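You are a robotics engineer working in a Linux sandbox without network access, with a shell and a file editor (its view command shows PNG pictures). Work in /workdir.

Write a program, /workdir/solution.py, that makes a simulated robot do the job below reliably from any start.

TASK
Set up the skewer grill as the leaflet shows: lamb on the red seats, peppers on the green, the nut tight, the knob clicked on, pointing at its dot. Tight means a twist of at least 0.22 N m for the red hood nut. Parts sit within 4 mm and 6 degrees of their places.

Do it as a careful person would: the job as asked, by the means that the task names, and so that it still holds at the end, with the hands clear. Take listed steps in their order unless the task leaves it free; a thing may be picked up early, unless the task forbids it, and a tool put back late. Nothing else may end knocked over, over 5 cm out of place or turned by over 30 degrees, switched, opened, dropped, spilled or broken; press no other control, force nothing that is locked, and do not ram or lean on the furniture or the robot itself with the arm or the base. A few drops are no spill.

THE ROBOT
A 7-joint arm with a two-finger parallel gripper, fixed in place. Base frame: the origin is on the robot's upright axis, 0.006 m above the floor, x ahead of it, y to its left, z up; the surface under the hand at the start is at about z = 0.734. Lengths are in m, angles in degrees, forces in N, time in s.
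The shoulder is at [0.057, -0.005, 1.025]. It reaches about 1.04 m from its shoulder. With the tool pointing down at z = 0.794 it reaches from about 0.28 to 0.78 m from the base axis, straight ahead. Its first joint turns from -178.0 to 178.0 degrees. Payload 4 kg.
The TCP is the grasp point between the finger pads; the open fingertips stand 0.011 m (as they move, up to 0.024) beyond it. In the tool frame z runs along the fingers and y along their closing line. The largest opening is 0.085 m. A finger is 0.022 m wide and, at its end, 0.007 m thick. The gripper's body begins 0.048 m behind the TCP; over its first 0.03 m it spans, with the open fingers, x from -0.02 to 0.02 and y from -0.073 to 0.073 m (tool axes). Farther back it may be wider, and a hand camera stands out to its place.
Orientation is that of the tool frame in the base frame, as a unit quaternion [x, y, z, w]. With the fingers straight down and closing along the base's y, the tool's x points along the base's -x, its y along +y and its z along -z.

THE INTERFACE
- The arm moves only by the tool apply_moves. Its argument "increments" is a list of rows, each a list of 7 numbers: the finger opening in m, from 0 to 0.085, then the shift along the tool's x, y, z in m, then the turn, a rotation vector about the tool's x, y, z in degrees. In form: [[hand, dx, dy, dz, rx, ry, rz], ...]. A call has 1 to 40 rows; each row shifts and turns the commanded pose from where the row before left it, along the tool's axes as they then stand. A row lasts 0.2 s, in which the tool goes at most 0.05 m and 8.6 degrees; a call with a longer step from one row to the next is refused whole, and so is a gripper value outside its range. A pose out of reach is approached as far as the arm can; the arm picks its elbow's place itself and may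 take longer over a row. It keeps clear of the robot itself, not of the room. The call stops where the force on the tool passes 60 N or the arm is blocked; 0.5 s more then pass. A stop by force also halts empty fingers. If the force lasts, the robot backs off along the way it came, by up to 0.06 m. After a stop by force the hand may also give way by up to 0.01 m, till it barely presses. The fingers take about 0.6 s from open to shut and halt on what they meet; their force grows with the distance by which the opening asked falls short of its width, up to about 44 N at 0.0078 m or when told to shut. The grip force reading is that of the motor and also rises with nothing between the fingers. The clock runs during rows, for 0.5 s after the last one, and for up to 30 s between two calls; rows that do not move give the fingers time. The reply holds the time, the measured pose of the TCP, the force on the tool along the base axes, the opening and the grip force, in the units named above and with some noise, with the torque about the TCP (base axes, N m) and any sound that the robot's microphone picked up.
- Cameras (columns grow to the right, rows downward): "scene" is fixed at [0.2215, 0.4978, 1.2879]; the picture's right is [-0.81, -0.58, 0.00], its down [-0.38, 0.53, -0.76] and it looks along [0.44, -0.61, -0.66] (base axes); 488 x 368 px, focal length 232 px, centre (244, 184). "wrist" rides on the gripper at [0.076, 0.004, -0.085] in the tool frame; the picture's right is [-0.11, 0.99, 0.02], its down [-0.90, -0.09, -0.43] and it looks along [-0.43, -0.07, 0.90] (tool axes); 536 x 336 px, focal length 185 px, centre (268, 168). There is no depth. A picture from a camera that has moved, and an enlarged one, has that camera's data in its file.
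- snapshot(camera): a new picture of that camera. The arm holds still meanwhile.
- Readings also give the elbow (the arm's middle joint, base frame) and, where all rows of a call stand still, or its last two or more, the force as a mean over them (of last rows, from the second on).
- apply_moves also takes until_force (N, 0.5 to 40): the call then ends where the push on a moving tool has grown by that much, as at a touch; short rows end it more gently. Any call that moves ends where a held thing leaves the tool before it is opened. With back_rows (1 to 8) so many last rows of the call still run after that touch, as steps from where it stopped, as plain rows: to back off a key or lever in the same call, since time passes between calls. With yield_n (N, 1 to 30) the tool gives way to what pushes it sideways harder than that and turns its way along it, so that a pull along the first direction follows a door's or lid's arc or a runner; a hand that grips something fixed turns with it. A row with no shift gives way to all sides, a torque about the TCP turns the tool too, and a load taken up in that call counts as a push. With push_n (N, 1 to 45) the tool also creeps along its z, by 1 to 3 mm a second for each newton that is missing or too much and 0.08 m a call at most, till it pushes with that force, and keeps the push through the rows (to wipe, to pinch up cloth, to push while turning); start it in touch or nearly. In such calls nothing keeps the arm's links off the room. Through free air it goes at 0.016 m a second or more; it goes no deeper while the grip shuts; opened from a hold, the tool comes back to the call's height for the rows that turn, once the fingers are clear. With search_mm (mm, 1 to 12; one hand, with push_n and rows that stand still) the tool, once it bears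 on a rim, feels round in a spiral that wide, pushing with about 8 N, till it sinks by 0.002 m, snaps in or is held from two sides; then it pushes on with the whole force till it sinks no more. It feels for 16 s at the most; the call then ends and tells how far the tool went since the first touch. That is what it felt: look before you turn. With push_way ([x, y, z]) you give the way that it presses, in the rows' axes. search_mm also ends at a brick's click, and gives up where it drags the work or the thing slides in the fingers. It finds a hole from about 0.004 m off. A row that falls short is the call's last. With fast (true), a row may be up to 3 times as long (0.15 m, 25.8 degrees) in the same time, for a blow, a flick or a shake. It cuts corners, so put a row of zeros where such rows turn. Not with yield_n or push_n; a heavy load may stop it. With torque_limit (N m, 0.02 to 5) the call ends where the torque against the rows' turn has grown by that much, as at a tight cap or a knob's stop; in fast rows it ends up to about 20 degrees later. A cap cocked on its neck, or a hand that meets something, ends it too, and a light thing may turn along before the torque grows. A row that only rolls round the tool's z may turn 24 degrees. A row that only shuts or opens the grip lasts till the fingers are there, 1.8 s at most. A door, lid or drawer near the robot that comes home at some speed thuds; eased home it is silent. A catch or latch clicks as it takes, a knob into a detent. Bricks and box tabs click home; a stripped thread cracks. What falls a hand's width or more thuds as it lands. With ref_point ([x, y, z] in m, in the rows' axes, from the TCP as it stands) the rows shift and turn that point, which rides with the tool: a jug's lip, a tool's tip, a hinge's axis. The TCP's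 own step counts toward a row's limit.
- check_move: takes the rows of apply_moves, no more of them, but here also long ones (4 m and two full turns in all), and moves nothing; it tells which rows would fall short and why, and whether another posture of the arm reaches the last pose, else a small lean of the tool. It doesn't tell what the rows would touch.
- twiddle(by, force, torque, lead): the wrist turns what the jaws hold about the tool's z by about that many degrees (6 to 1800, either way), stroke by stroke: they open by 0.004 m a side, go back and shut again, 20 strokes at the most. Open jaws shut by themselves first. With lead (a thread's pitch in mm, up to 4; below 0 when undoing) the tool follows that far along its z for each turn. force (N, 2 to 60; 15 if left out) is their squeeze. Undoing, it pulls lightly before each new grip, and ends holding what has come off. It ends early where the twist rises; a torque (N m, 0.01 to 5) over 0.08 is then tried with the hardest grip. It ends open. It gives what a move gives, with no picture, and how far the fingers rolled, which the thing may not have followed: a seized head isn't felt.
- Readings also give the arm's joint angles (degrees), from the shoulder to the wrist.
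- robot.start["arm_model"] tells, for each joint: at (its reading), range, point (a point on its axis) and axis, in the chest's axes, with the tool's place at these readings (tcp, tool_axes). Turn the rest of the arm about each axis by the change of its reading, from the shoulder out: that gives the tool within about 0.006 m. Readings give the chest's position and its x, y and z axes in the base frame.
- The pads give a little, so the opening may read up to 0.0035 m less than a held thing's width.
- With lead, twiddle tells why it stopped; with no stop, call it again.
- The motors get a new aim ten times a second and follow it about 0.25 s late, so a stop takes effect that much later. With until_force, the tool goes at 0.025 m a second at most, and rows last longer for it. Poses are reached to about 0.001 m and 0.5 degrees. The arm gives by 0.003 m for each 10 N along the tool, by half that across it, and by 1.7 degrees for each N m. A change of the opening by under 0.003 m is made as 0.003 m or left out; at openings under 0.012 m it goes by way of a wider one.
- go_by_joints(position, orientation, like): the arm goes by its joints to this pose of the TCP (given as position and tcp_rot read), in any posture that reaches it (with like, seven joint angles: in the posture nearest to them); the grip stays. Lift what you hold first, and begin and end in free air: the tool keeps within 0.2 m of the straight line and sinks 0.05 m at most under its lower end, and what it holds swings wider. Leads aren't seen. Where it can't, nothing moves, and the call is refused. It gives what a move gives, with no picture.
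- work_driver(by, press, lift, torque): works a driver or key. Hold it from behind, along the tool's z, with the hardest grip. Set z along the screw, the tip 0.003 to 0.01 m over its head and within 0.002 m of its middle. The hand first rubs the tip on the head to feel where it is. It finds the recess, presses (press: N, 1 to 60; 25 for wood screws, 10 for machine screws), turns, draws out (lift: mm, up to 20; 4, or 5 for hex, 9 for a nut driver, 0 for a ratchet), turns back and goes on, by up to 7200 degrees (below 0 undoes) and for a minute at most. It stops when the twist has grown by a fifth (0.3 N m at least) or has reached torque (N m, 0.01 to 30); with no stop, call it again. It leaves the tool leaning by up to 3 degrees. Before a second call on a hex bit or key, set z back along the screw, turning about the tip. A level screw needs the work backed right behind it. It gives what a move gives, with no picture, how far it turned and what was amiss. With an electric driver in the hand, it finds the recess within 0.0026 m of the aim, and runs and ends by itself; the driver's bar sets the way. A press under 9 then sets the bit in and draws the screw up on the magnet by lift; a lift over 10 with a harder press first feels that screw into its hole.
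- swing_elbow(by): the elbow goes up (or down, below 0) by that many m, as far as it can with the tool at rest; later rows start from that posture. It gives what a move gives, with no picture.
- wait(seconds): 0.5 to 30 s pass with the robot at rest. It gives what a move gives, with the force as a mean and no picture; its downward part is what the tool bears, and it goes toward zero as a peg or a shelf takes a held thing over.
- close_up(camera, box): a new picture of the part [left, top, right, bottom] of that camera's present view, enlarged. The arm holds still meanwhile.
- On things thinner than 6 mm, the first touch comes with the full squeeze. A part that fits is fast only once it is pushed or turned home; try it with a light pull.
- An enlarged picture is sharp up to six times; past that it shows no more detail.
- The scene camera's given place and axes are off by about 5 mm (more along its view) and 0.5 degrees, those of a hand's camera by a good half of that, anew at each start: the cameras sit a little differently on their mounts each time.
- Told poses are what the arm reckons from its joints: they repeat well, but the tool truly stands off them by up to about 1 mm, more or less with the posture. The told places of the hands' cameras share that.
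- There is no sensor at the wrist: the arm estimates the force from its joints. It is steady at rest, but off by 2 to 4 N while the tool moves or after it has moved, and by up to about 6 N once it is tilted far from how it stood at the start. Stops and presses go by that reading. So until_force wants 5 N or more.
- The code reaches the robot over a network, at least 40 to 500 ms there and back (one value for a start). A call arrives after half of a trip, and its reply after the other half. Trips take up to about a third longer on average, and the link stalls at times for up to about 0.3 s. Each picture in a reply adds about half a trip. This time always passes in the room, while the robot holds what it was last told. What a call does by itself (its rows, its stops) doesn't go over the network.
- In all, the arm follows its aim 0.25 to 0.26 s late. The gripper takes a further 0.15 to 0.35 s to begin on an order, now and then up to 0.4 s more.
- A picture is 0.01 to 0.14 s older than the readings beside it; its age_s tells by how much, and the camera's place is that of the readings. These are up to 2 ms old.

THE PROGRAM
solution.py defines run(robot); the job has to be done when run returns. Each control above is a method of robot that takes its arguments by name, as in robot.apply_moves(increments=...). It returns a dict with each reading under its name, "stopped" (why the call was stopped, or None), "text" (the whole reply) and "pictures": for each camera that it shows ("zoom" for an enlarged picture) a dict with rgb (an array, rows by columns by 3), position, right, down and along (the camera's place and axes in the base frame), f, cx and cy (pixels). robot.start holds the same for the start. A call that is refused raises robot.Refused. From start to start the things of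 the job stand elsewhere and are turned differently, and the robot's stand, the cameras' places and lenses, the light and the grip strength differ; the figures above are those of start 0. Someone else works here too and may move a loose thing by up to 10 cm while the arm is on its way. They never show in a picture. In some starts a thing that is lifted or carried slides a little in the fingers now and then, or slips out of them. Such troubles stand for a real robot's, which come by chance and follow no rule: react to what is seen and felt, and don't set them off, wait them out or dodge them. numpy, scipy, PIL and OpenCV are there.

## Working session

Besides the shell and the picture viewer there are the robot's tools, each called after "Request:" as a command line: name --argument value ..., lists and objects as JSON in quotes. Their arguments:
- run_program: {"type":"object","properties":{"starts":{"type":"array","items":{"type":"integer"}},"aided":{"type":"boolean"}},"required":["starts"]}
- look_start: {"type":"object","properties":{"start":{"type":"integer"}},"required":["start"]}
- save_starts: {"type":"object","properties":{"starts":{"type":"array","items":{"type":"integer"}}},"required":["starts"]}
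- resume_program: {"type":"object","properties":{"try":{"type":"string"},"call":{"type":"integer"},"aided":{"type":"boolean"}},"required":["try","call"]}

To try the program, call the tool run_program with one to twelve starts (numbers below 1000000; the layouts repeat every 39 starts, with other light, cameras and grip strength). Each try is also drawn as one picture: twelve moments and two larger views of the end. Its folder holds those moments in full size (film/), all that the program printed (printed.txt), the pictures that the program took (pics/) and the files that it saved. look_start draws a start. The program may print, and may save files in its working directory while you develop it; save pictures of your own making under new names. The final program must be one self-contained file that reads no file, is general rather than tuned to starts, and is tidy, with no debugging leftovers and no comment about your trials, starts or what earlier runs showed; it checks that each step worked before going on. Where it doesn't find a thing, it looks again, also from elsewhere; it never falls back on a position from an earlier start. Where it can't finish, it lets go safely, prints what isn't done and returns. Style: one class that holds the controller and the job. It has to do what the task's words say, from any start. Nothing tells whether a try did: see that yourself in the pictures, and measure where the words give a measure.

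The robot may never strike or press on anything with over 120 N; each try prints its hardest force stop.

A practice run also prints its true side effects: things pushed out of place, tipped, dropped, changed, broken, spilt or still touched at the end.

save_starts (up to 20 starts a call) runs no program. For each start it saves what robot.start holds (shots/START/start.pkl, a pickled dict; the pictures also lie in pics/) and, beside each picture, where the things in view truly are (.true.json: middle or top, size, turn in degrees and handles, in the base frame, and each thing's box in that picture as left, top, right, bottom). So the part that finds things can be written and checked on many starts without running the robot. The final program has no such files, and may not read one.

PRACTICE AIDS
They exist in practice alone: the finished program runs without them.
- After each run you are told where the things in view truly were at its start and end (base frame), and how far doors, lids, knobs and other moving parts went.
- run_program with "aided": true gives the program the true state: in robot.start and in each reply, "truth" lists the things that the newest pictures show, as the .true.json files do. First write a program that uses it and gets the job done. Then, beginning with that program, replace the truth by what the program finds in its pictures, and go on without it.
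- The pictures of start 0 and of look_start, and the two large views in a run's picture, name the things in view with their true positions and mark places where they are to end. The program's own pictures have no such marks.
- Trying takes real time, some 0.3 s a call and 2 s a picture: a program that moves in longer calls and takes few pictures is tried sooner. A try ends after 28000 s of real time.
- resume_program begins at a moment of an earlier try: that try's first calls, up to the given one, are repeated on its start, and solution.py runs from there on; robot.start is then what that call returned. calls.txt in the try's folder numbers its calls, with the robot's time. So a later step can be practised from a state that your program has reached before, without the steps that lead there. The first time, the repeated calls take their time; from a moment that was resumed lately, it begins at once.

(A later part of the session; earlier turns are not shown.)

```bash
cd /workdir && ls && wc -l src/* && df -h . | tail -1
```

```text
__pycache__
base.py
dev
dv.sh
lg
main.py
mk.sh
pics
runs
shots
solution.py
src
start0
tools.py
tx
v
    32 src/00_head.py
   249 src/10_geometry.py
   117 src/20_pictures.py
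    89 src/30_shapes.py
   155 src/35_parts.py
    96 src/40_fit.py
   377 src/45_search.py
   281 src/50_arm.py
   161 src/60_survey.py
   121 src/65_plan.py
   278 src/70_job.py
  1956 total
/dev/vda        252G  4.7G   77G   6% /
```

```bash
cd /workdir && cat src/70_job.py
```

```text
    # ------------------------------------------------------------ taking and setting down

    def still_there(self, view, part):
        others = self.things(part)
        return (norm(middle_of(part) - self.position) > 0.16 or trace(view, part, others)[3].mean() < 0.6
                or edge_score([view], part, others) > 0.2 or refine([view], part, others).score > 0.42)

    def sight_again(self, part):
        """A loose part as it is seen from close by, provided that nothing has moved there."""
        others, view = self.things(part), self.shoot(corners(middle_of(part), 0.1), 0.45)
        seen = refine(part.views + [view], part, others, leeway(part.kind, 1.5))
        score = edge_score([view], seen, others)
        self.note('pregrasp', seen.score, score, (middle_of(seen) - middle_of(part)) / MM)
        if (score < max(0.3, refine([view], seen, others).score - 0.25)
                or not all(self.still_there(view, other) for other in self.loose if other is not part)):
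            raise RuntimeError(f'things near the {part.kind.name} are not where they were')
        return seen

    def close_on(self, hold):
        """Shuts the fingers as hard as a part bears; tells whether they met it."""
        narrowest = hold.width - hold.grip.slack
        self.set_fingers(hold.width - hold.kind.squeeze)
        while self.reply['finger_force'] < 7 and self.opening > narrowest:
            self.set_fingers(self.opening - 3 * MM)
        return self.reply['finger_force'] >= 7 and narrowest < self.gap < hold.width + 2.5 * MM

    def take(self, plan):
        """Goes to a part, makes sure where it lies, grips and lifts it."""
        part, hold = plan.part, plan.hold
        self.travel(plan)
        self.set_fingers(hold.width + 2 * FINGER_ROOM)
        self.doubt = middle_of(part)
        seen = self.sight_again(part)
        turned = seen.axes @ part.axes.T
        position, axes = seen.origin + turned @ (plan.stops[1] - part.origin), turned @ plan.axes
        self.move(position - 0.045 * axes[:, 2], axes)
        if not self.feel_to(position):
            self.move(self.position - MM * axes[:, 2], axes)
        if norm(self.position - position) > 8 * MM or not self.close_on(hold):
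            self.failures.append((position, axes))
            self.set_fingers(hold.width + 2 * FINGER_ROOM)
            self.move(plan.stops[0])
            raise RuntimeError(f'the {part.kind.name} was not gripped')
        self.forget(part)
        self.held = changed(hold, origin=hold.origin + (position - self.position) @ self.axes * (X + Z), gap=self.gap)
        lifted = self.aim[0] + plan.stops[2] - plan.stops[1]
        if not self.move(lifted, speed=0.025, until_force=12):
            self.move(position, speed=0.025, until_force=2 * TOUCH + 12)
            self.let_go()
            raise RuntimeError(f'the {part.kind.name} is caught')
        self.check_hold()

    def hand_view(self):
        """A picture of the held part, with the camera given in the tool frame."""
        self.settle()
        balls = hull_balls(carried(self.held, self.position, self.axes))
        view = self.shoot(np.vstack([corners(ball[:3], ball[3] + 0.02) for ball in balls]), 0.3)
        return changed(view, eye=self.camera.eye, axes=self.camera.axes)

    def check_hold(self):
        """Looks how the held part sits in the fingers."""
        view, before = self.hand_view(), self.held
        self.held = sight_hold(view, before)
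        self.note('hold', self.held.score, (self.held.origin - before.origin) / MM, rotation_vector(self.held.axes @ before.axes.T))
        return view

    def check_point(self, hover):
        """Looks where a held skewer's point is, against a bare background near the hovering pose."""
        offsets = spread_over(np.zeros(3), 0.24, 0.04, (0, 0.05, 0.1))
        positions, axes = hover.stops[0] + offsets, np.tile(hover.axes, (len(offsets), 1, 1))
        point = self.held.origin
        beyond = ball_row(point, point + 0.35 * unit(point - self.camera.eye), 0.01)
        clutter = [solid for part in self.things() for solid in solids_of(part)]
        costs = 10 * norm(offsets) + 5 * ramp(clearance(beyond, positions, axes, clutter), 0.02, 0)
        costs[clearance(self.hand(), positions, axes, self.solids()) < 0.02] = np.inf
        self.travel(required(self.best_posture(positions[None], axes, costs), 'there is no room to look at the skewer'))
        views, before = [self.check_hold()], self.held
        self.held = sight_point(views, before)
        if self.held.score < 0.55:
            self.move(self.aim[0] + 0.015 * Z)
            views.append(self.hand_view())
            self.held = sight_point(views, before)
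        self.held = sight_point(views, sight_hold(views[-1], self.held))
        self.note('point', self.held.score, (self.held.origin - before.origin) @ before.axes / MM)
        if self.held.score < 0.25:
            raise RuntimeError("the skewer's point is out of sight")

    def let_go(self):
        """Opens the fingers and draws the hand back."""
        self.held = None
        self.doubt = self.position
        self.set_fingers(self.gap + 9 * MM)
        self.move(self.aim[0] - 0.055 * self.aim[1][:, 2], speed=0.06)
        self.settle()

    def park(self):
        """Lays the held part down on a free spot and looks how it came to rest."""
        plan = required(self.plan_park(), f'there is no room to lay the {self.held.kind.name} down')
        self.travel(plan)
        self.feel_to(plan.stops[1] - 2 * MM * Z, slow=0.025)
        self.let_go()
        self.search(middle_of(plan.part), 0.1)

    # ------------------------------------------------------------ fitting parts to the grill

    def grill_near(self, point):
        """The grill as a picture from here shows it about a point, and that picture."""
        view = self.shoot(corners(point, 0.09), 0.5)
        grill, others = self.assembly()
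        others += [carried(self.held, *self.tool_in(view))] if self.held else []
        if trace(view, grill, others)[3].sum() < 80:
            return self.grill, view
        seen = refine([view], grill, others, (1, 1, 0, 0, 0, 0.2))
        self.note('grill', seen.score, trace(view, grill, others)[3].sum(), (seen.origin - grill.origin) / MM)
        if seen.score < 0.25 or norm(seen.origin - grill.origin) > 4 * MM:
            raise RuntimeError('the grill is not where it was')
        return seen, view

    def height_over(self, target):
        return (carried(self.held, self.position, self.axes).origin - target.origin)[2]

    def line_up(self, place):
        """Brings the held part upright and right over its place, by sight; gives the tool's goal."""
        excuse = f'the {place.kind.name} cannot be fitted as it is held'
        if place.kind in SKEWERS:
            self.check_point(required(self.plan_fit(self.held, place), excuse))
        self.travel(required(self.plan_fit(self.held, place), excuse))
        self.check_hold()
        target = self.target(place)
        target.origin = in_room(self.grill_near(target.origin)[0], place.origin)
        axes = swing(self.aim[1] @ self.held.axes[:, 2], Z) @ self.aim[1]
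        if not place.kind.round:
            axes = target.axes @ self.held.axes.T
        rise = (place.kind.entry * target.scale + 6) * MM
        if not self.feel_to(target.origin + rise * Z - axes @ self.held.origin, axes):
            raise RuntimeError(f'the {place.kind.name} met something over its place')
        self.settle()
        return self.aim[0] + target.origin - carried(self.held, self.position, self.axes).origin, axes

    def press_down(self, force, **options):
        self.rows(np.zeros((6, 6)), push_n=force, push_way=(-self.axes[2]).tolist(), **options)

    def clicked(self):
        return 'snap' in self.sounds or 'click' in self.sounds

    def insert(self, place):
        """Lowers the held part into its place; tells whether it went home, and else lifts it again."""
        position, axes = self.line_up(place)
        target, above = self.target(place), self.aim[0]
        self.sounds = ''
        if self.feel_to(position + max(place.kind.entry * target.scale - 6, 0) * MM * Z, slow=0.02):
            self.feel_to(position - 7 * MM * Z, slow=0.014)
        self.note('height', self.height_over(target) / MM)
        if self.height_over(target) > 5 * MM and place.kind not in SKEWERS:
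            self.press_down(10, search_mm=4)
            self.feel_to(self.position - (self.height_over(target) + 7 * MM) * Z, axes)
            self.note('searched', self.height_over(target) / MM)
        home = abs(self.height_over(target)) < 5 * MM
        if home and place.kind is KNOB:
            for force in (14, 22, 32, 45):
                if not self.clicked():
                    self.press_down(force)
            home = place.fast = self.clicked()
        if not home:
            self.failures.append((position, axes))
            self.move(self.position * (X + Y) + (above[2] + 0.01) * Z, axes, 0.04)
        return home

    def confirm(self, place):
        """Lets go of a part and looks that it sits in its place."""
        self.let_go()
        place.done = True
        view = self.shoot(corners(middle_of(self.target(place)), 0.04 + place.kind.size), 0.4)
        ensure(self.sits(place, [view]), f'the {place.kind.name} does not seem to sit in its place')

    def tighten(self, place):
        """Grips the nut on its stud from straight above and screws it down until it is tight."""
        plan = required(self.plan_pick(self.target(place), SCREWING_GRIP, place), 'the nut cannot be reached')
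        self.travel(plan)
        self.set_fingers(plan.hold.width + 2 * FINGER_ROOM)
        self.doubt = plan.stops[1]
        ensure(self.sits(place, [self.shoot(corners(plan.stops[1], 0.05), 0.3)]), 'the nut is not on its stud')
        ensure(self.feel_to(plan.stops[1]), 'the fingers met something over the nut')
        rolled, stop = 0, None
        while not stop and rolled < 4000:
            reply = self.read(self.robot.twiddle(by=720, torque=0.42 if rolled < 2800 else 0.3, lead=THREAD_LEAD))
            rolled, stop = rolled + max(reply['fingers rolled'], 90), reply['stopped']
        self.note('rolled', rolled)
        self.aim = (self.position, self.axes)
        height = place.origin[2] / MM - rolled / 360 * THREAD_LEAD / self.grill.scale
        place.origin = (218 if height < 221 else height) * MM * Z
        self.confirm(place)
        place.fast = 'torque' in str(stop) and height < 221
        ensure(place.fast, 'the nut did not come tight')

    # ------------------------------------------------------------ the job

    def open_places(self):
        return [place for place in self.places if not place.done or (place.kind in (NUT, KNOB) and not place.fast)]

    def next_step(self):
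        return min([place.step for place in self.open_places()], default=np.inf)

    def step(self):
        """Fits one more part, in the leaflet's order, or brings one nearer to that."""
        places = [place for place in self.open_places() if place.step == self.next_step()]
        if places[0].done and places[0].kind is NUT:
            self.tighten(places[0])
            return
        plan = self.plan_step(places)
        self.note('PLAN', plan.part.kind.name, plan.part.origin, plan.cost, plan.place and plan.place.origin, plan.hold.axes[:, 2])
        self.take(plan)
        if not plan.place:
            self.park()
            return
        ensure(any(self.insert(plan.place) for _ in range(3)), f'the {plan.part.kind.name} did not go home')
        self.confirm(plan.place)
        if len(places) == 1 and plan.part.kind in SKEWERS:
            self.inspect()

    def recover(self):
        """Empties the hand and looks anew at what may have changed."""
        doubt = self.doubt
        if self.held:
            self.park()
        self.inspect()
        if doubt is not None:
            self.search(doubt, 0.17)
        if any(self.missing(kind) > 0 for kind in PARTS):
            self.search_table()
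        self.doubt = None

    def work(self):
        """Goes through the steps; after a mishap it takes stock and goes on, as long as that gets it further."""
        upset, least = False, np.inf
        while self.setbacks < 12 and (not self.places or self.open_places() or upset):
            try:
                self.save()
                if not self.places:
                    self.survey()
                    self.note(' '.join('%s:%.2f/%.0f'%(p.kind.name[:3],p.score,angle_between(p.axes[:,2],Z)) for p in self.things()), self.grill.scale)
                    upset = False
                elif upset:
                    self.recover()
                    upset = False
                else:
                    self.step()
            except (RuntimeError, self.robot.Refused) as mishap:
                print(f'Mishap: {mishap}.')
                self.note('MISHAP', mishap)
                upset = True
            left = len(self.open_places()) if self.places else np.inf
            least, self.setbacks = (left, 0) if left < least else (least, self.setbacks + 1)

    def leave(self):
        """Sets down what the hand may still hold, and takes the hand clear of everything."""
        try:
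            if self.held:
                self.park()
            if self.grill:
                self.face(middle_of(self.grill), 0, 30, 0.5)
        except (RuntimeError, self.robot.Refused):
            if self.held:
                self.held = None
                self.feel_to(self.position * (X + Y) + self.grill.origin * Z)
                self.let_go()
            self.move(self.position + 0.1 * Z, until_force=2 * TOUCH)

    def run(self):
        self.work()
        self.leave()
        undone = [place.kind.name for place in self.open_places()] if self.places else ['everything']
        print('Not done: ' + ', '.join(undone) if undone else 'The grill is set up.')


def run(robot):
    GrillJob(robot).run()
```

```bash
cd /workdir && cat src/00_head.py src/35_parts.py src/50_arm.py
```

```text
"""Sets up the skewer grill: cups, guard, skewers, hood, then nut and knob.

Every part is found by fitting a model of its shape to several pictures of the
hand camera, which is first calibrated on the grill. Grips and ways are planned
against a model of the hand and of all that was seen. Each step is checked by
sight or touch, and done again if it failed. Lengths are in metres and angles in
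degrees; shapes are given at nominal size and scaled by the measured grill.
"""
import functools
import itertools
from types import SimpleNamespace as Record

import cv2
import numpy as np
from scipy import ndimage
from scipy.spatial.transform import Rotation

MM = 0.001
X, Y, Z = np.eye(3)
OPEN = 0.085
GREEN, RED, RED_OR_GREEN, YELLOW, VIVID, WARM, WOOD, PALE, DARK = range(9)
SQUARE = 20
TOUCH = 6
FINGER_ROOM = 0.006
REGRIP = 12
THREAD_LEAD = 1.25
TABLE_HEIGHT = 0.74
NO_PLAN = Record(cost=np.inf)
FROM_THE_FRONT = (-65, 30), (180, 5), (65, 30)
FROM_ALL_ROUND = (0, 33), (-100, 36), (180, 22), (100, 36)
LEVERS = np.array([3, 3, 2, 2, 1, 1, 0.5])


# ---------------------------------------------------------------- the things of the job

def band(colour, radius, heights, count=6, lean=90, at=(0, 0, 0)):
    """Spots of a colour round the z axis, as rows of point, normal and colour."""
    azimuth, height = grid(turns(count), heights)
    azimuth = azimuth + 37 * height
    points = (radius * direction(azimuth) + np.outer(height, Z) + at) * MM
    return np.column_stack([points, direction(azimuth, lean), np.full(len(points), colour)])


def patch(colour, xs, ys, height):
    """Spots of a colour on a level face."""
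    return np.column_stack(grid(np.multiply(xs, MM), np.multiply(ys, MM), height * MM, 0, 0, 1, colour))


def turns(count):
    return np.arange(count) * 360 / count


def rod(radius, low, high, **options):
    return turned([(0, low), (radius, low), (radius, high), (0, high)], **options)


def tube(inner, outer, low, high):
    return turned([(outer - 1, low), (outer, low), (outer, high), (inner, high), (inner, low), (outer - 1, low)])


def kind_of(name, **traits):
    """A kind of thing: its shape and coloured spots for the eye, its hull (mm) for the planner."""
    defaults = dict(paint=np.zeros((0, 7)), hull=[], blocks=[], round=True, freedom=np.ones(6), count=1, rests=[],
                    squeeze=OPEN)
    return Record(name=name, **{**defaults, **traits})


def grip(width, height, pitch, depth, cost=0.0, spin=0, final=True, slack=6):
    """A grip across a part's axis at a height, the fingertips 'depth' beyond that point (mm).

    A positive pitch swings the part's foot towards the camera. A grip that is not 'final'
    serves only to lay the part down where it can be gripped better. The part may be
    narrower there than 'width' by up to 'slack'.
    """
    return Record(width=width * MM, height=height * MM, depth=depth * MM, cost=cost, final=final, slack=slack * MM,
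                  tool=about(Z, spin) @ about(Y, 180 - pitch))


def low_grip(width, height, pitch, lowest, **options):
    """A grip whose fingertips reach down to the height 'lowest'."""
    depth = (height - lowest - 11 * abs(np.sin(np.radians(pitch)))) / np.cos(np.radians(pitch))
    return grip(width, height, pitch, depth, **options)


def handle_grip(pitch, beyond):
    """A grip on a skewer's handle whose fingertips reach 'beyond' its axis."""
    sine, cosine = np.abs(np.sin(np.radians(pitch))), np.cos(np.radians(pitch))
    final = 35 <= pitch <= 60
    return grip(12.6, 134 - 9 * cosine, pitch, (beyond - 11 * abs(cosine)) / sine, final=final,
                cost=(12 - beyond) / 4 + (abs(pitch - 48) / 15 if final else 1))


def skewer(name, seat_colour, food, handle_colour):
    return kind_of(
        name=name, colours=[seat_colour, VIVID], seat_colour=seat_colour, count=3, size=0.05, spacing=1.2 * MM, middle=70 * MM * Z,
        shape=[turned([(0, 0), (0.6, 0), (2.4, 5), (2.4, 120)], drawn='contour'),
               turned([(0, 31), (15, 31), (18, 50), (18, 100), (16, 110), (0, 110)], drawn=None),
               turned([(0, 119), (4.7, 119), (6.1, 122), (6.1, 146.8), (4.7, 149.8), (0, 149.8)], drawn='contour')],
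        paint=np.vstack(food + [band(handle_colour, 5, [121, 126, 131, 137, 143, 148]),
                                band(handle_colour, 3, [149], 3, 0)]),
        hull=[(3, 0, 31), (17, 31, 110), (6, 110, 150)], entry=27, squeeze=3.5 * MM, sure=0.45, rests=[(90, 15, [], [])],
        grips=[handle_grip(pitch, beyond) for pitch in (37, 48, 59) for beyond in (8.5, 12)]
        + [handle_grip(pitch * side, 8) for pitch in (50, 70, 90, 110, 130) for side in (-1, 1) if pitch * side != 50]
        + [grip(12.6, 134, pitch, 12, cost=3, final=False) for pitch in (-25, 0, 25)]
        + [grip(37, height, pitch * side, 8, cost=6, final=False, slack=19)
           for height in (45, 70, 96) for pitch in (62, 90, 118) for side in (-1, 1)])


SIDEWAYS = -135, -90, -45, 45, 90, 135, 180
SEATS = 64 * direction(np.arange(30, 360, 60))
GRILL = kind_of(
    name='grill', size=0.08, round=False, freedom=(1, 1, 1, 0, 0, 1), spacing=3 * MM, middle=45 * MM * Z,
    shape=[turned([(22, 40), (29, 40), (29, 46.2), (28.2, 47), (23, 47), (20.8, 44.8), (20.8, 40), (22, 40)],
                  seat, 'contour') for seat in SEATS]
    + [turned([(0, 41), (22, 41), (22, 50), (14, 50), (14, 199), (3.9, 199), (3.9, 226), (0, 226)], drawn=None)],
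    paint=np.vstack([band(RED_OR_GREEN, 25, [46], 8, 0, seat) for seat in SEATS]
                    + [band(PALE, 8, [42], 3, 0, seat) for seat in SEATS]
                    + [patch(DARK, [110, 128, 144], [-38, -12, 12, 38], 30)]),
    hull=[(98, 0, 40), (93, 40, 47), (14, 47, 199), (4, 199, 228)], blocks=[((88, -44, 0), (150, 44, 30))])
GRILL_DETAILS = [rod(4, 199.5, 227, drawn='contour'), rod(97.5, 0, 39.5, drawn=None),
                 block((90, -44, 29.4), (150, 44, 29.5), 'contour'), rod(3, 30, 42, at=(127, 0, 0), drawn='contour'),
                 rod(3, 30, 30.1, at=(102.5, 0, 0), drawn='contour')]
BOARD = kind_of(
    name='board', size=0.15, round=False, freedom=(1, 1, 0, 0, 0, 1), spacing=4 * MM, middle=np.array([-127, 0, 10]) * MM,
    shape=[block((-287, -140, 9.9), (33, 140, 10), 'contour'), block((-20, -132, 10.5), (20, 132, 38))]
    + [rod(2.8, 38.3, 38.4, at=(0, y, 0), drawn='contour') for y in np.arange(-112.5, 113, 45)],
    paint=patch(WOOD, [-280, -265, -200, -130, -60, 0, 27], [-134, -120, -45, 45, 120, 134], 10),
    blocks=[((-287, -140, 0), (33, 140, 10)), ((-20, -132, 0), (20, 132, 38))])
TABLE = kind_of(
    name='table', size=0.5, round=False, freedom=(1, 1, 0, 0, 0, 1), spacing=20 * MM, middle=np.zeros(3),
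    shape=[block((-470, -600, -0.1), (400, 600, 0), 'contour')],
    blocks=[((-470, -1200, -40), (400, 600, 0)), ((-1500, 605, -700), (600, 700, 1500)),
            ((400, -1200, -700), (500, 700, 1500))])
LEAFLET = kind_of(
    name='leaflet', size=0.15, round=False, freedom=(1, 1, 0, 0, 0, 1), spacing=12 * MM, middle=150 * MM * Z, lean=30.8,
    shape=[block((-0.1, y, 7), (0, y + 0.1, 272), 'contour') for y in np.arange(-205, 206, 102.5)]
    + [block((-0.1, -205, z), (0, 205, z + 0.1), 'contour') for z in (7, 139.5, 272)]
    + [block((1, -214, 0), (1.1, 214, 303.5), 'contour')],
    blocks=[((0, -215, 0), (20, 215, 305))])
CUP = kind_of(
    name='cup', size=0.018, count=6, spacing=2 * MM, middle=15 * MM * Z,
    shape=[turned([(0, 0), (19.7, 0), (19.8, 4), (23, 24), (19.7, 24), (16.9, 3.5), (7, 3.5), (7, 31), (5.7, 31),
                   (3.2, 22), (3.2, 4), (0, 4)])],
    grips=[low_grip(46, 23, pitch, lowest, cost=abs(pitch) / 30 + (lowest - 9.5) / 3)
           for pitch in (-30, -18, 0, 18, 30) for lowest in (9.5, 12)]
    + [grip(46, 20, pitch, 8, cost=abs(pitch) / 20, final=False) for pitch in SIDEWAYS],
    entry=8, hull=[(23, 0, 25), (7, 25, 31)], step=3, sure=0.52,
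    rests=[(0, 15, [0], [0]), (24, 14, turns(6), [0]), (83, 22, turns(18), [0]), (163, 15, turns(6), [0])])
GUARD = kind_of(
    name='guard', size=0.06, spacing=3 * MM, middle=65 * MM * Z, shape=[tube(23, 26, 0, 130)],
    grips=[grip(52, 104, pitch * side, 11, cost=abs(pitch - 50) / 30) for pitch in (40, 52, 65, 80) for side in (-1, 1)]
    + [grip(52, 65, pitch, 11, cost=2, final=False) for pitch in (-90, 90)],
    entry=188, hull=[(26, 0, 130)], step=5, sure=0.52, rests=[(0, 65, [0], [0]), (90, 26, turns(18) / 2, [0])])
HOOD = kind_of(
    name='hood', size=0.08, spacing=3 * MM, middle=15 * MM * Z,
    shape=[turned([(85, 0), (88, 0), (88, 13), (86, 15), (18, 15), (18, 30), (4.6, 30), (4.6, 11), (85, 11), (85, 0)])],
    grips=[low_grip(36, 26, pitch, 17, cost=abs(pitch) / 8) for pitch in (-24, -12, 0, 12, 24)],
    entry=40, hull=[(88, 0, 15), (18, 15, 30)], step=5, sure=0.48, rests=[(0, 15, [0], [0]), (180, 15, [0], [0])])
LAMB = skewer('lamb skewer', RED, [band(RED, 12, [35, 42, 49, 64, 70, 76, 90, 98, 106]), band(PALE, 13, [56.5, 82.5], 8)], VIVID)
PEPPER = skewer('pepper skewer', GREEN, [band(GREEN, 13, [35, 40, 65, 71, 97, 105]), band(YELLOW, 13, [55.5, 86.5], 10),
                                         band(PALE, 13, [46, 77.5])], GREEN)
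SKEWERS = LAMB, PEPPER
NUT = kind_of(
    name='nut', colours=[RED], size=0.014, spacing=1.5 * MM, middle=11 * MM * Z,
    shape=[turned([(0, 0), (16.3, 0), (16.3, 18), (13, 20.5), (7, 21.7), (0, 22)], drawn='contour')],
    paint=np.vstack([band(RED, 14, [2, 16], 10), band(RED, 8, [20], 5, 0), band(RED, 11, [0], 5, 180)]),
    grips=[low_grip(33, 12, pitch, lowest, cost=lowest / 3 + abs(pitch) / 20)
           for pitch in (-30, -15, 0, 15, 30) for lowest in (3, 11)]
    + [grip(33, 10, pitch, 4, cost=abs(pitch) / 20 + 4, final=False) for pitch in SIDEWAYS],
    entry=0, hull=[(17, 0, 22)], step=1.5, sure=0.66,
    rests=[(0, 11, [0], [0]), (28, 14, turns(6), [0]), (90, 17, turns(16), [0]), (180, 11, [0], [0])])
SCREWING_GRIP = low_grip(33, 12, 0, 4)
KNOB = kind_of(
    name='knob', colours=[VIVID, WOOD], size=0.014, round=False, spacing=1.5 * MM, middle=11 * MM * Z,
    shape=[turned([(0, 0), (16, 0), (16, 11), (14, 13), (0, 13)], drawn='contour'),
           block((-14.5, -5.5, 10), (14.5, 5.5, 26), 'contour'), block((2.2, -1.6, 26.3), (13.2, 1.6, 26.4), 'contour')],
    paint=np.vstack([band(WARM, 14, [2, 10], 8), patch(WARM, np.arange(-11, -3), 0, 26),
                     patch(PALE, np.arange(4, 12), 0, 26), band(WARM, 11, [0], 5, 180)]),
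    grips=[low_grip(11, 22, pitch, 14, cost=abs(pitch) / 20, spin=spin) for pitch in (-20, 0, 20) for spin in (0, 180)]
    + [low_grip(32, 16, pitch, 2, cost=0.5 + pitch / 20, spin=spin * side)
       for pitch in (24, 32, 42) for spin in (45, 60, 72, 84) for side in (-1, 1)]
    + [grip(32, 7, pitch, 4, cost=abs(pitch) / 20, spin=spin, final=False) for pitch in SIDEWAYS for spin in turns(12)],
    entry=12, hull=[(16, 0, 26)], step=1.5, sure=0.6,
    rests=[(0, 11, [0], turns(24)), (28, 14, turns(6), turns(18)), (100, 15, turns(12), turns(12)),
           (180, 15, [0], turns(12) / 2)])
PARTS = LAMB, PEPPER, HOOD, GUARD, NUT, KNOB, CUP


# ---------------------------------------------------------------- the robot at work

def carried(part, position, axes):
    """A part that is given in a frame, seen from outside that frame."""
    return changed(part, origin=position + axes @ part.origin, axes=axes @ part.axes)


def relative(part, position, axes):
    return carried(part, -position @ axes, axes.T)


def holding(part, grip):
    """A part in the tool frame, as a grip holds it."""
    tcp = grip.height * part.scale * Z + grip.tool[:, 2] * (grip.depth * part.scale - fingertip(grip.width * part.scale))
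    return changed(part, origin=-tcp @ grip.tool, axes=grip.tool.T, grip=grip, width=grip.width * part.scale)


def cheapest(plans):
    return min(plans, key=lambda plan: plan.cost)


def ensure(condition, complaint):
    if not condition:
        raise RuntimeError(complaint)


def required(plan, complaint):
    ensure(np.isfinite(plan.cost), complaint)
    return plan


def ring(centre, radius):
    return centre + radius * direction(turns(12))


def corners(centre, radius):
    return centre + np.column_stack(grid(*[(-radius, radius)] * 3)) * 0.75


class GrillJob:
    """The robot's controller and the job."""

    def __init__(self, robot):
        self.robot = robot
        start = robot.start
        self.arm = upright_arm(start['arm_model'], np.array(start['chest position']))
        self.errors = np.zeros(13)
        self.palette = self.grill = self.table = self.held = self.doubt = None
        self.sounds, self.setbacks = '', 0
        self.read(start)
        self.aim = (self.position, self.axes)
        self.opening = OPEN
        camera = view_of(start['pictures']['wrist'], np.zeros((2, 7, 3)))
        tool = np.array(start['chest axes']).T @ np.array(start['arm_model']['tool_axes']).T
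        self.camera = corrected(changed(camera, told_eye=(camera.told_eye - self.position) @ tool,
                                        told_axes=tool.T @ camera.told_axes), self.errors)
        self.body = body_balls(self.camera.eye - 0.04 * self.camera.axes[:, 2])
        self.stand = [cylinder(self.arm.point[0], Z, 0.06, -0.5, 0.2), box(Z - 0.54 * X, np.eye(3), (0.5, 0.5, 1)),
                      box(self.arm.point[0] - 0.35 * Z, np.eye(3), (0.12, 0.2, 0.2))]
        self.fixed, self.loose, self.unknown, self.flats = [], [], [], []
        self.places, self.failures = [], []
        self.twists = itertools.cycle((0, 0, 0, 25, -25, 12, -15))

    # ------------------------------------------------------------ what is where

    def target(self, place):
        """The part that belongs in a place, as it would sit there."""
        return thing(place.kind, in_room(self.grill, place.origin), self.grill.axes @ about(Z, 180), self.grill.scale)

    def fitted(self, but=None):
        return [self.target(place) for place in self.places if place.done and place is not but]

    def assembly(self):
        """The grill as one shape with the parts that sit snugly on it, and the other things."""
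        snug = CUP, GUARD, HOOD
        pieces = [changed(piece, at=piece.at + place.origin) for place in self.places
                  if place.done and place.kind in snug for piece in place.kind.shape]
        kind = changed(GRILL, shape=GRILL.shape + GRILL_DETAILS + pieces, paint=np.zeros((0, 7)))
        return changed(self.grill, kind=kind), [part for part in self.fitted() if part.kind not in snug]

    def things(self, but=None):
        return [part for part in [self.grill] * bool(self.grill) + self.fixed + self.fitted(but) + self.loose
                if part is not but]

    def solids(self, but=None):
        return self.stand + self.unknown + [solid for part in [self.table] * bool(self.table) + self.things(but)
                                            for solid in solids_of(part)]

    def hand(self):
        """The hand and what it holds as balls in the tool frame."""
        return np.vstack([finger_balls(self.gap), self.body] + ([hull_balls(self.held)] if self.held else []))

    # ------------------------------------------------------------ moving

    def read(self, reply):
        self.reply = reply
        self.joints = np.array(reply['joint angles'])
        turned, shift = arm_error(joint_lines(self.arm, self.joints), self.errors[6:])
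        self.position = turned @ reply['position'] + shift
        self.axes = turned @ Rotation.from_quat(reply['tcp_rot']).as_matrix()
        self.gap = reply['finger_gap']
        self.sounds += str(reply.get('heard', ''))
        if reply.get('stopped'):
            self.aim = (self.position, self.axes)
        if self.held and self.gap < max(self.held.gap - 6 * MM, self.opening + MM):
            name, self.held, self.doubt = self.held.kind.name, None, self.position
            raise RuntimeError(f'the {name} slipped out of the fingers')
        return reply

    def rows(self, steps, **options):
        """Runs rows of shift and turn; tells whether they ran to their end."""
        reply = self.read(self.robot.apply_moves(
            increments=[[float(self.opening), *map(float, step)] for step in steps], **options))
        if 'push_n' in options:
            self.aim = (self.position, self.axes)
        return not reply['stopped']

    def move(self, position, axes=None, speed=0.1, **options):
        """A straight move of the tool; tells whether it got there."""
        start, now = self.aim
        axes = now if axes is None else axes
        turn = rotation_vector(now.T @ axes)
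        count = int(max(norm(position - start) / (0.2 * speed), norm(turn) / 5)) + 1
        steps = [np.append((position - start) @ now @ rotation(turn * i / count), turn) / count for i in range(count)]
        self.aim = (position, axes)
        return all(self.rows(steps[first:first + 40], **options) for first in range(0, count, 40))

    def feel_to(self, position, axes=None, slow=0.012):
        """A straight move that is slow at its end and stops at a touch; tells whether it got there."""
        way = position - self.aim[0]
        return ((norm(way) < 1.4 * slow or self.move(position - slow * unit(way), axes, 0.025, until_force=TOUCH))
                and self.move(position, axes, 0.01, until_force=TOUCH))

    def set_fingers(self, opening):
        self.opening = np.clip(opening, 0, OPEN)
        self.rows(np.zeros((1, 6)))

    def posture_clearance(self, joints, balls, solids):
        """The gap of the hand and the forearm to the solids in each posture."""
        positions, axes, elbow, wrist = forward(self.arm, joints)
        forearm = ball_row((0, 0, 0), (0, 0, 0.315), 0.065)
        return np.minimum(clearance(balls, positions, axes, solids),
                          clearance(forearm, wrist, frame(elbow - wrist), solids))

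    def ladders(self, joints):
        """Rows of postures that lead from a given one with the tool going up or drawing back."""
        position, axes, _, _ = forward(self.arm, joints)
        found = [[tuple(joints)]]
        for way, distances in ((Z, (0.06, 0.13, 0.21, 0.3, 0.4)), (-axes[:, 2], (0.07, 0.16, 0.27))):
            ladder = found[0]
            for distance in distances:
                ladder = ladder + [tuple(nudged(self.arm, np.array(ladder[-1]), position + distance * way, axes))]
                found.append(ladder)
        return found

    def route(self, goal):
        """Postures by way of which the arm gets to a goal posture without touching anything."""
        balls, solids = self.hand(), self.solids()
        ends = np.array([self.joints, goal])
        end_gaps, end_places = self.posture_clearance(ends, balls, solids), forward(self.arm, ends)[0]

        @functools.cache
        def margin(a, b):
            """The least gap on a stretch, leaving out where it widens from that at the route's ends."""
            way = np.linspace(a, b, int(norm(np.subtract(a, b) * LEVERS) / 4) + 4)[1:-1]
            away = norm(forward(self.arm, way)[0][:, None] - end_places)
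            gaps = self.posture_clearance(way, balls, solids)
            return gaps[gaps < np.min(end_gaps - 0.3 * np.abs(end_gaps) - MM + 0.15 * away, 1)].min(initial=1)

        paths = []
        for out, back in itertools.product(self.ladders(self.joints), self.ladders(goal)):
            tucked = (out[-1][0] + back[-1][0]) / 2, 5, 0, 65, 0, 80, (out[-1][6] + back[-1][6]) / 2
            paths += [out + back[::-1], out + [tucked] + back[::-1]]
        paths.sort(key=lambda path: norm(np.diff(path, axis=0) * LEVERS).sum())
        for needed, path in itertools.product((0.028, 0.016, 0.008, 0.003), paths):
            if all(margin(a, b) >= needed for a, b in itertools.pairwise(path)):
                kept = path[:1]
                for via, after in itertools.pairwise(path[1:]):
                    if margin(kept[-1], after) < needed:
                        kept.append(via)
                return np.array(kept[1:])
        raise RuntimeError('the arm has no free way')

    def by_joints(self, joints, position, axes):
        """Asks for a move by the joints; tells whether it was accepted."""
        turned, shift = arm_error(joint_lines(self.arm, joints), self.errors[6:])
        try:
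            reply = self.robot.go_by_joints(position=((position - shift) @ turned).tolist(), like=joints.tolist(),
                                            orientation=Rotation.from_matrix(turned.T @ axes).as_quat().tolist())
        except self.robot.Refused:
            return False
        self.aim = (position, axes)
        ensure(not self.read(reply)['stopped'], 'the arm was stopped on its way')
        return True

    def swing_to(self, joints, position, axes, halvings=3):
        """A move by the joints; it is made in halves where it bulges far from the straight line or is refused."""
        half = (self.joints + joints) / 2
        midway, midway_axes, _, _ = forward(self.arm, half)
        bulge, sag = norm(midway - (self.position + position) / 2), min(self.position[2], position[2]) - midway[2]
        if bulge < 0.14 and sag < 0.03 and self.by_joints(joints, position, axes):
            return
        if halvings:
            self.swing_to(half, midway, midway_axes, halvings - 1)
            self.swing_to(joints, position, axes, halvings - 1)
        else:
            ensure(bulge < 0.01 and self.move(position, axes), 'the arm cannot go the planned way')

    def travel(self, plan):
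        """Goes to the first stop of a plan."""
        for via in self.route(plan.joints):
            self.swing_to(via, *forward(self.arm, via)[:2])
        self.swing_to(plan.joints, plan.stops[0], plan.axes)

    def best_posture(self, stops, axes, costs):
        """Of several straight paths through 'stops' (stops x paths), the cheapest and how to begin it."""
        kept = np.argsort(costs)[:min(np.isfinite(costs).sum(), 1500 // len(stops))]
        if not len(kept):
            return NO_PLAN
        joints = np.array([postures(self.arm, stop[kept], axes[kept]) for stop in stops])
        swept = np.nan_to_num(np.abs(np.diff(joints, axis=0, prepend=joints[:1])).max((0, 3)))
        costs = (costs[kept] + strain(self.arm, joints).max(0) + (swept / 45) ** 4
                 + np.nan_to_num(np.abs(joints[0] - self.joints).max(-1)) / 200)
        posture, path = np.unravel_index(np.argsort(costs, axis=None)[:30], costs.shape)
        gaps = self.posture_clearance(np.nan_to_num(joints[:, posture, path]).reshape(-1, 7), self.body[:1], self.solids())
        costs = np.where(gaps.reshape(len(stops), -1).min(0) > 0.005, costs[posture, path], np.inf)
        best = costs.argmin()
        index = kept[path[best]]
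        return Record(cost=costs[best], index=index, joints=joints[0, posture[best], path[best]],
                      stops=stops[:, index], axes=axes[index])

    # ------------------------------------------------------------ looking

    def shoot(self, points, grain):
        """A picture that holds the points, tiled from close-ups so that a pixel spans about 'grain' (mm)."""
        size = np.array(self.camera.rgb.shape[1::-1], float)
        pixels, depth = project(self.camera, (points - self.position) @ self.axes)
        low, high = np.clip(pixels.min(0), 0, size - 1), np.clip(pixels.max(0) + 1, 1, size)
        zoom = np.clip(depth.mean() / self.camera.f / (grain * MM), 1, 6)
        tiles = np.clip(np.ceil((high - low) * zoom / size - 0.25), 1, 2)
        zoom = min(np.min(tiles * size / (high - low)), 6)
        tiles = np.minimum(tiles, np.floor(zoom + 0.25))
        step = size / max(zoom, tiles.max())
        corner = np.clip((low + high - tiles * step) / 2, 0, np.maximum(size - tiles * step, 0))
        pictures = [[self.robot.close_up(camera='wrist', box=[*map(float, at), *map(float, np.minimum(at + step, size))])
                     ['pictures']['zoom'] for at in (corner + step * (column, row) for column in range(int(tiles[0])))]
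                    for row in range(int(tiles[1]))]
        view = corrected(view_of(pictures[0][0], joint_lines(self.arm, self.joints)), self.errors)
        view.rgb = np.uint8(joined([joined([np.float32(tile['rgb']) for tile in row], 1) for row in pictures], 0) + 0.5)
        view.distance = depth.mean()
        position, axes = self.tool_in(view)
        balls = np.vstack([finger_balls(self.gap), self.body[:3]])
        view.free = outside_balls(view, position + balls[:, :3] @ axes.T, balls[:, 3] + MM)
        self.palette = self.palette or palette_of(view, spread_over(points.mean(0), 0.33, 0.008))
        return changed(view, edges=edge_field(view.rgb, 0.9), colours=classify(view.rgb, self.palette), fields={})

    def tool_in(self, view):
        axes = view.axes @ self.camera.axes.T
        return view.eye - axes @ self.camera.eye, axes

    def settle(self):
        return self.read(self.robot.wait(seconds=0.5))

    def face(self, target, azimuth, lean, distance, roll=None, sight=(-0.14, 0, 1)):
        """Brings the camera to see a target, as nearly as can be from the given side (0: the robot's)."""
        azimuths, leans, spins, scales = grid(turns(12), np.arange(5, 62, 8), turns(24), (1, 1.25))
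        ways, bearing = direction(azimuths + azimuth_of(target), leans), azimuth_of(target)
        axes = frame(-ways, direction(bearing)) @ about(Z, spins) @ frame(np.array(sight), X).T
        positions = target + ways * (distance * scales)[:, None] - axes @ self.camera.eye
        costs = angle_between(ways, direction(bearing + 180 + azimuth, lean)) / 5 + 10 * (scales - 1)
        if roll is not None:
            costs += angle_between(axes[:, :, 1], direction(bearing - 90 + roll)) / 10
        costs[clearance(self.hand(), positions, axes, self.solids()) < 0.028] = np.inf
        self.travel(required(self.best_posture(positions[None], axes, costs), 'there is no place to look from'))
        self.settle()

    def look(self, points, grain, *stance, **options):
        self.face(points.mean(0), *stance, **options)
        return self.shoot(points, grain)
```

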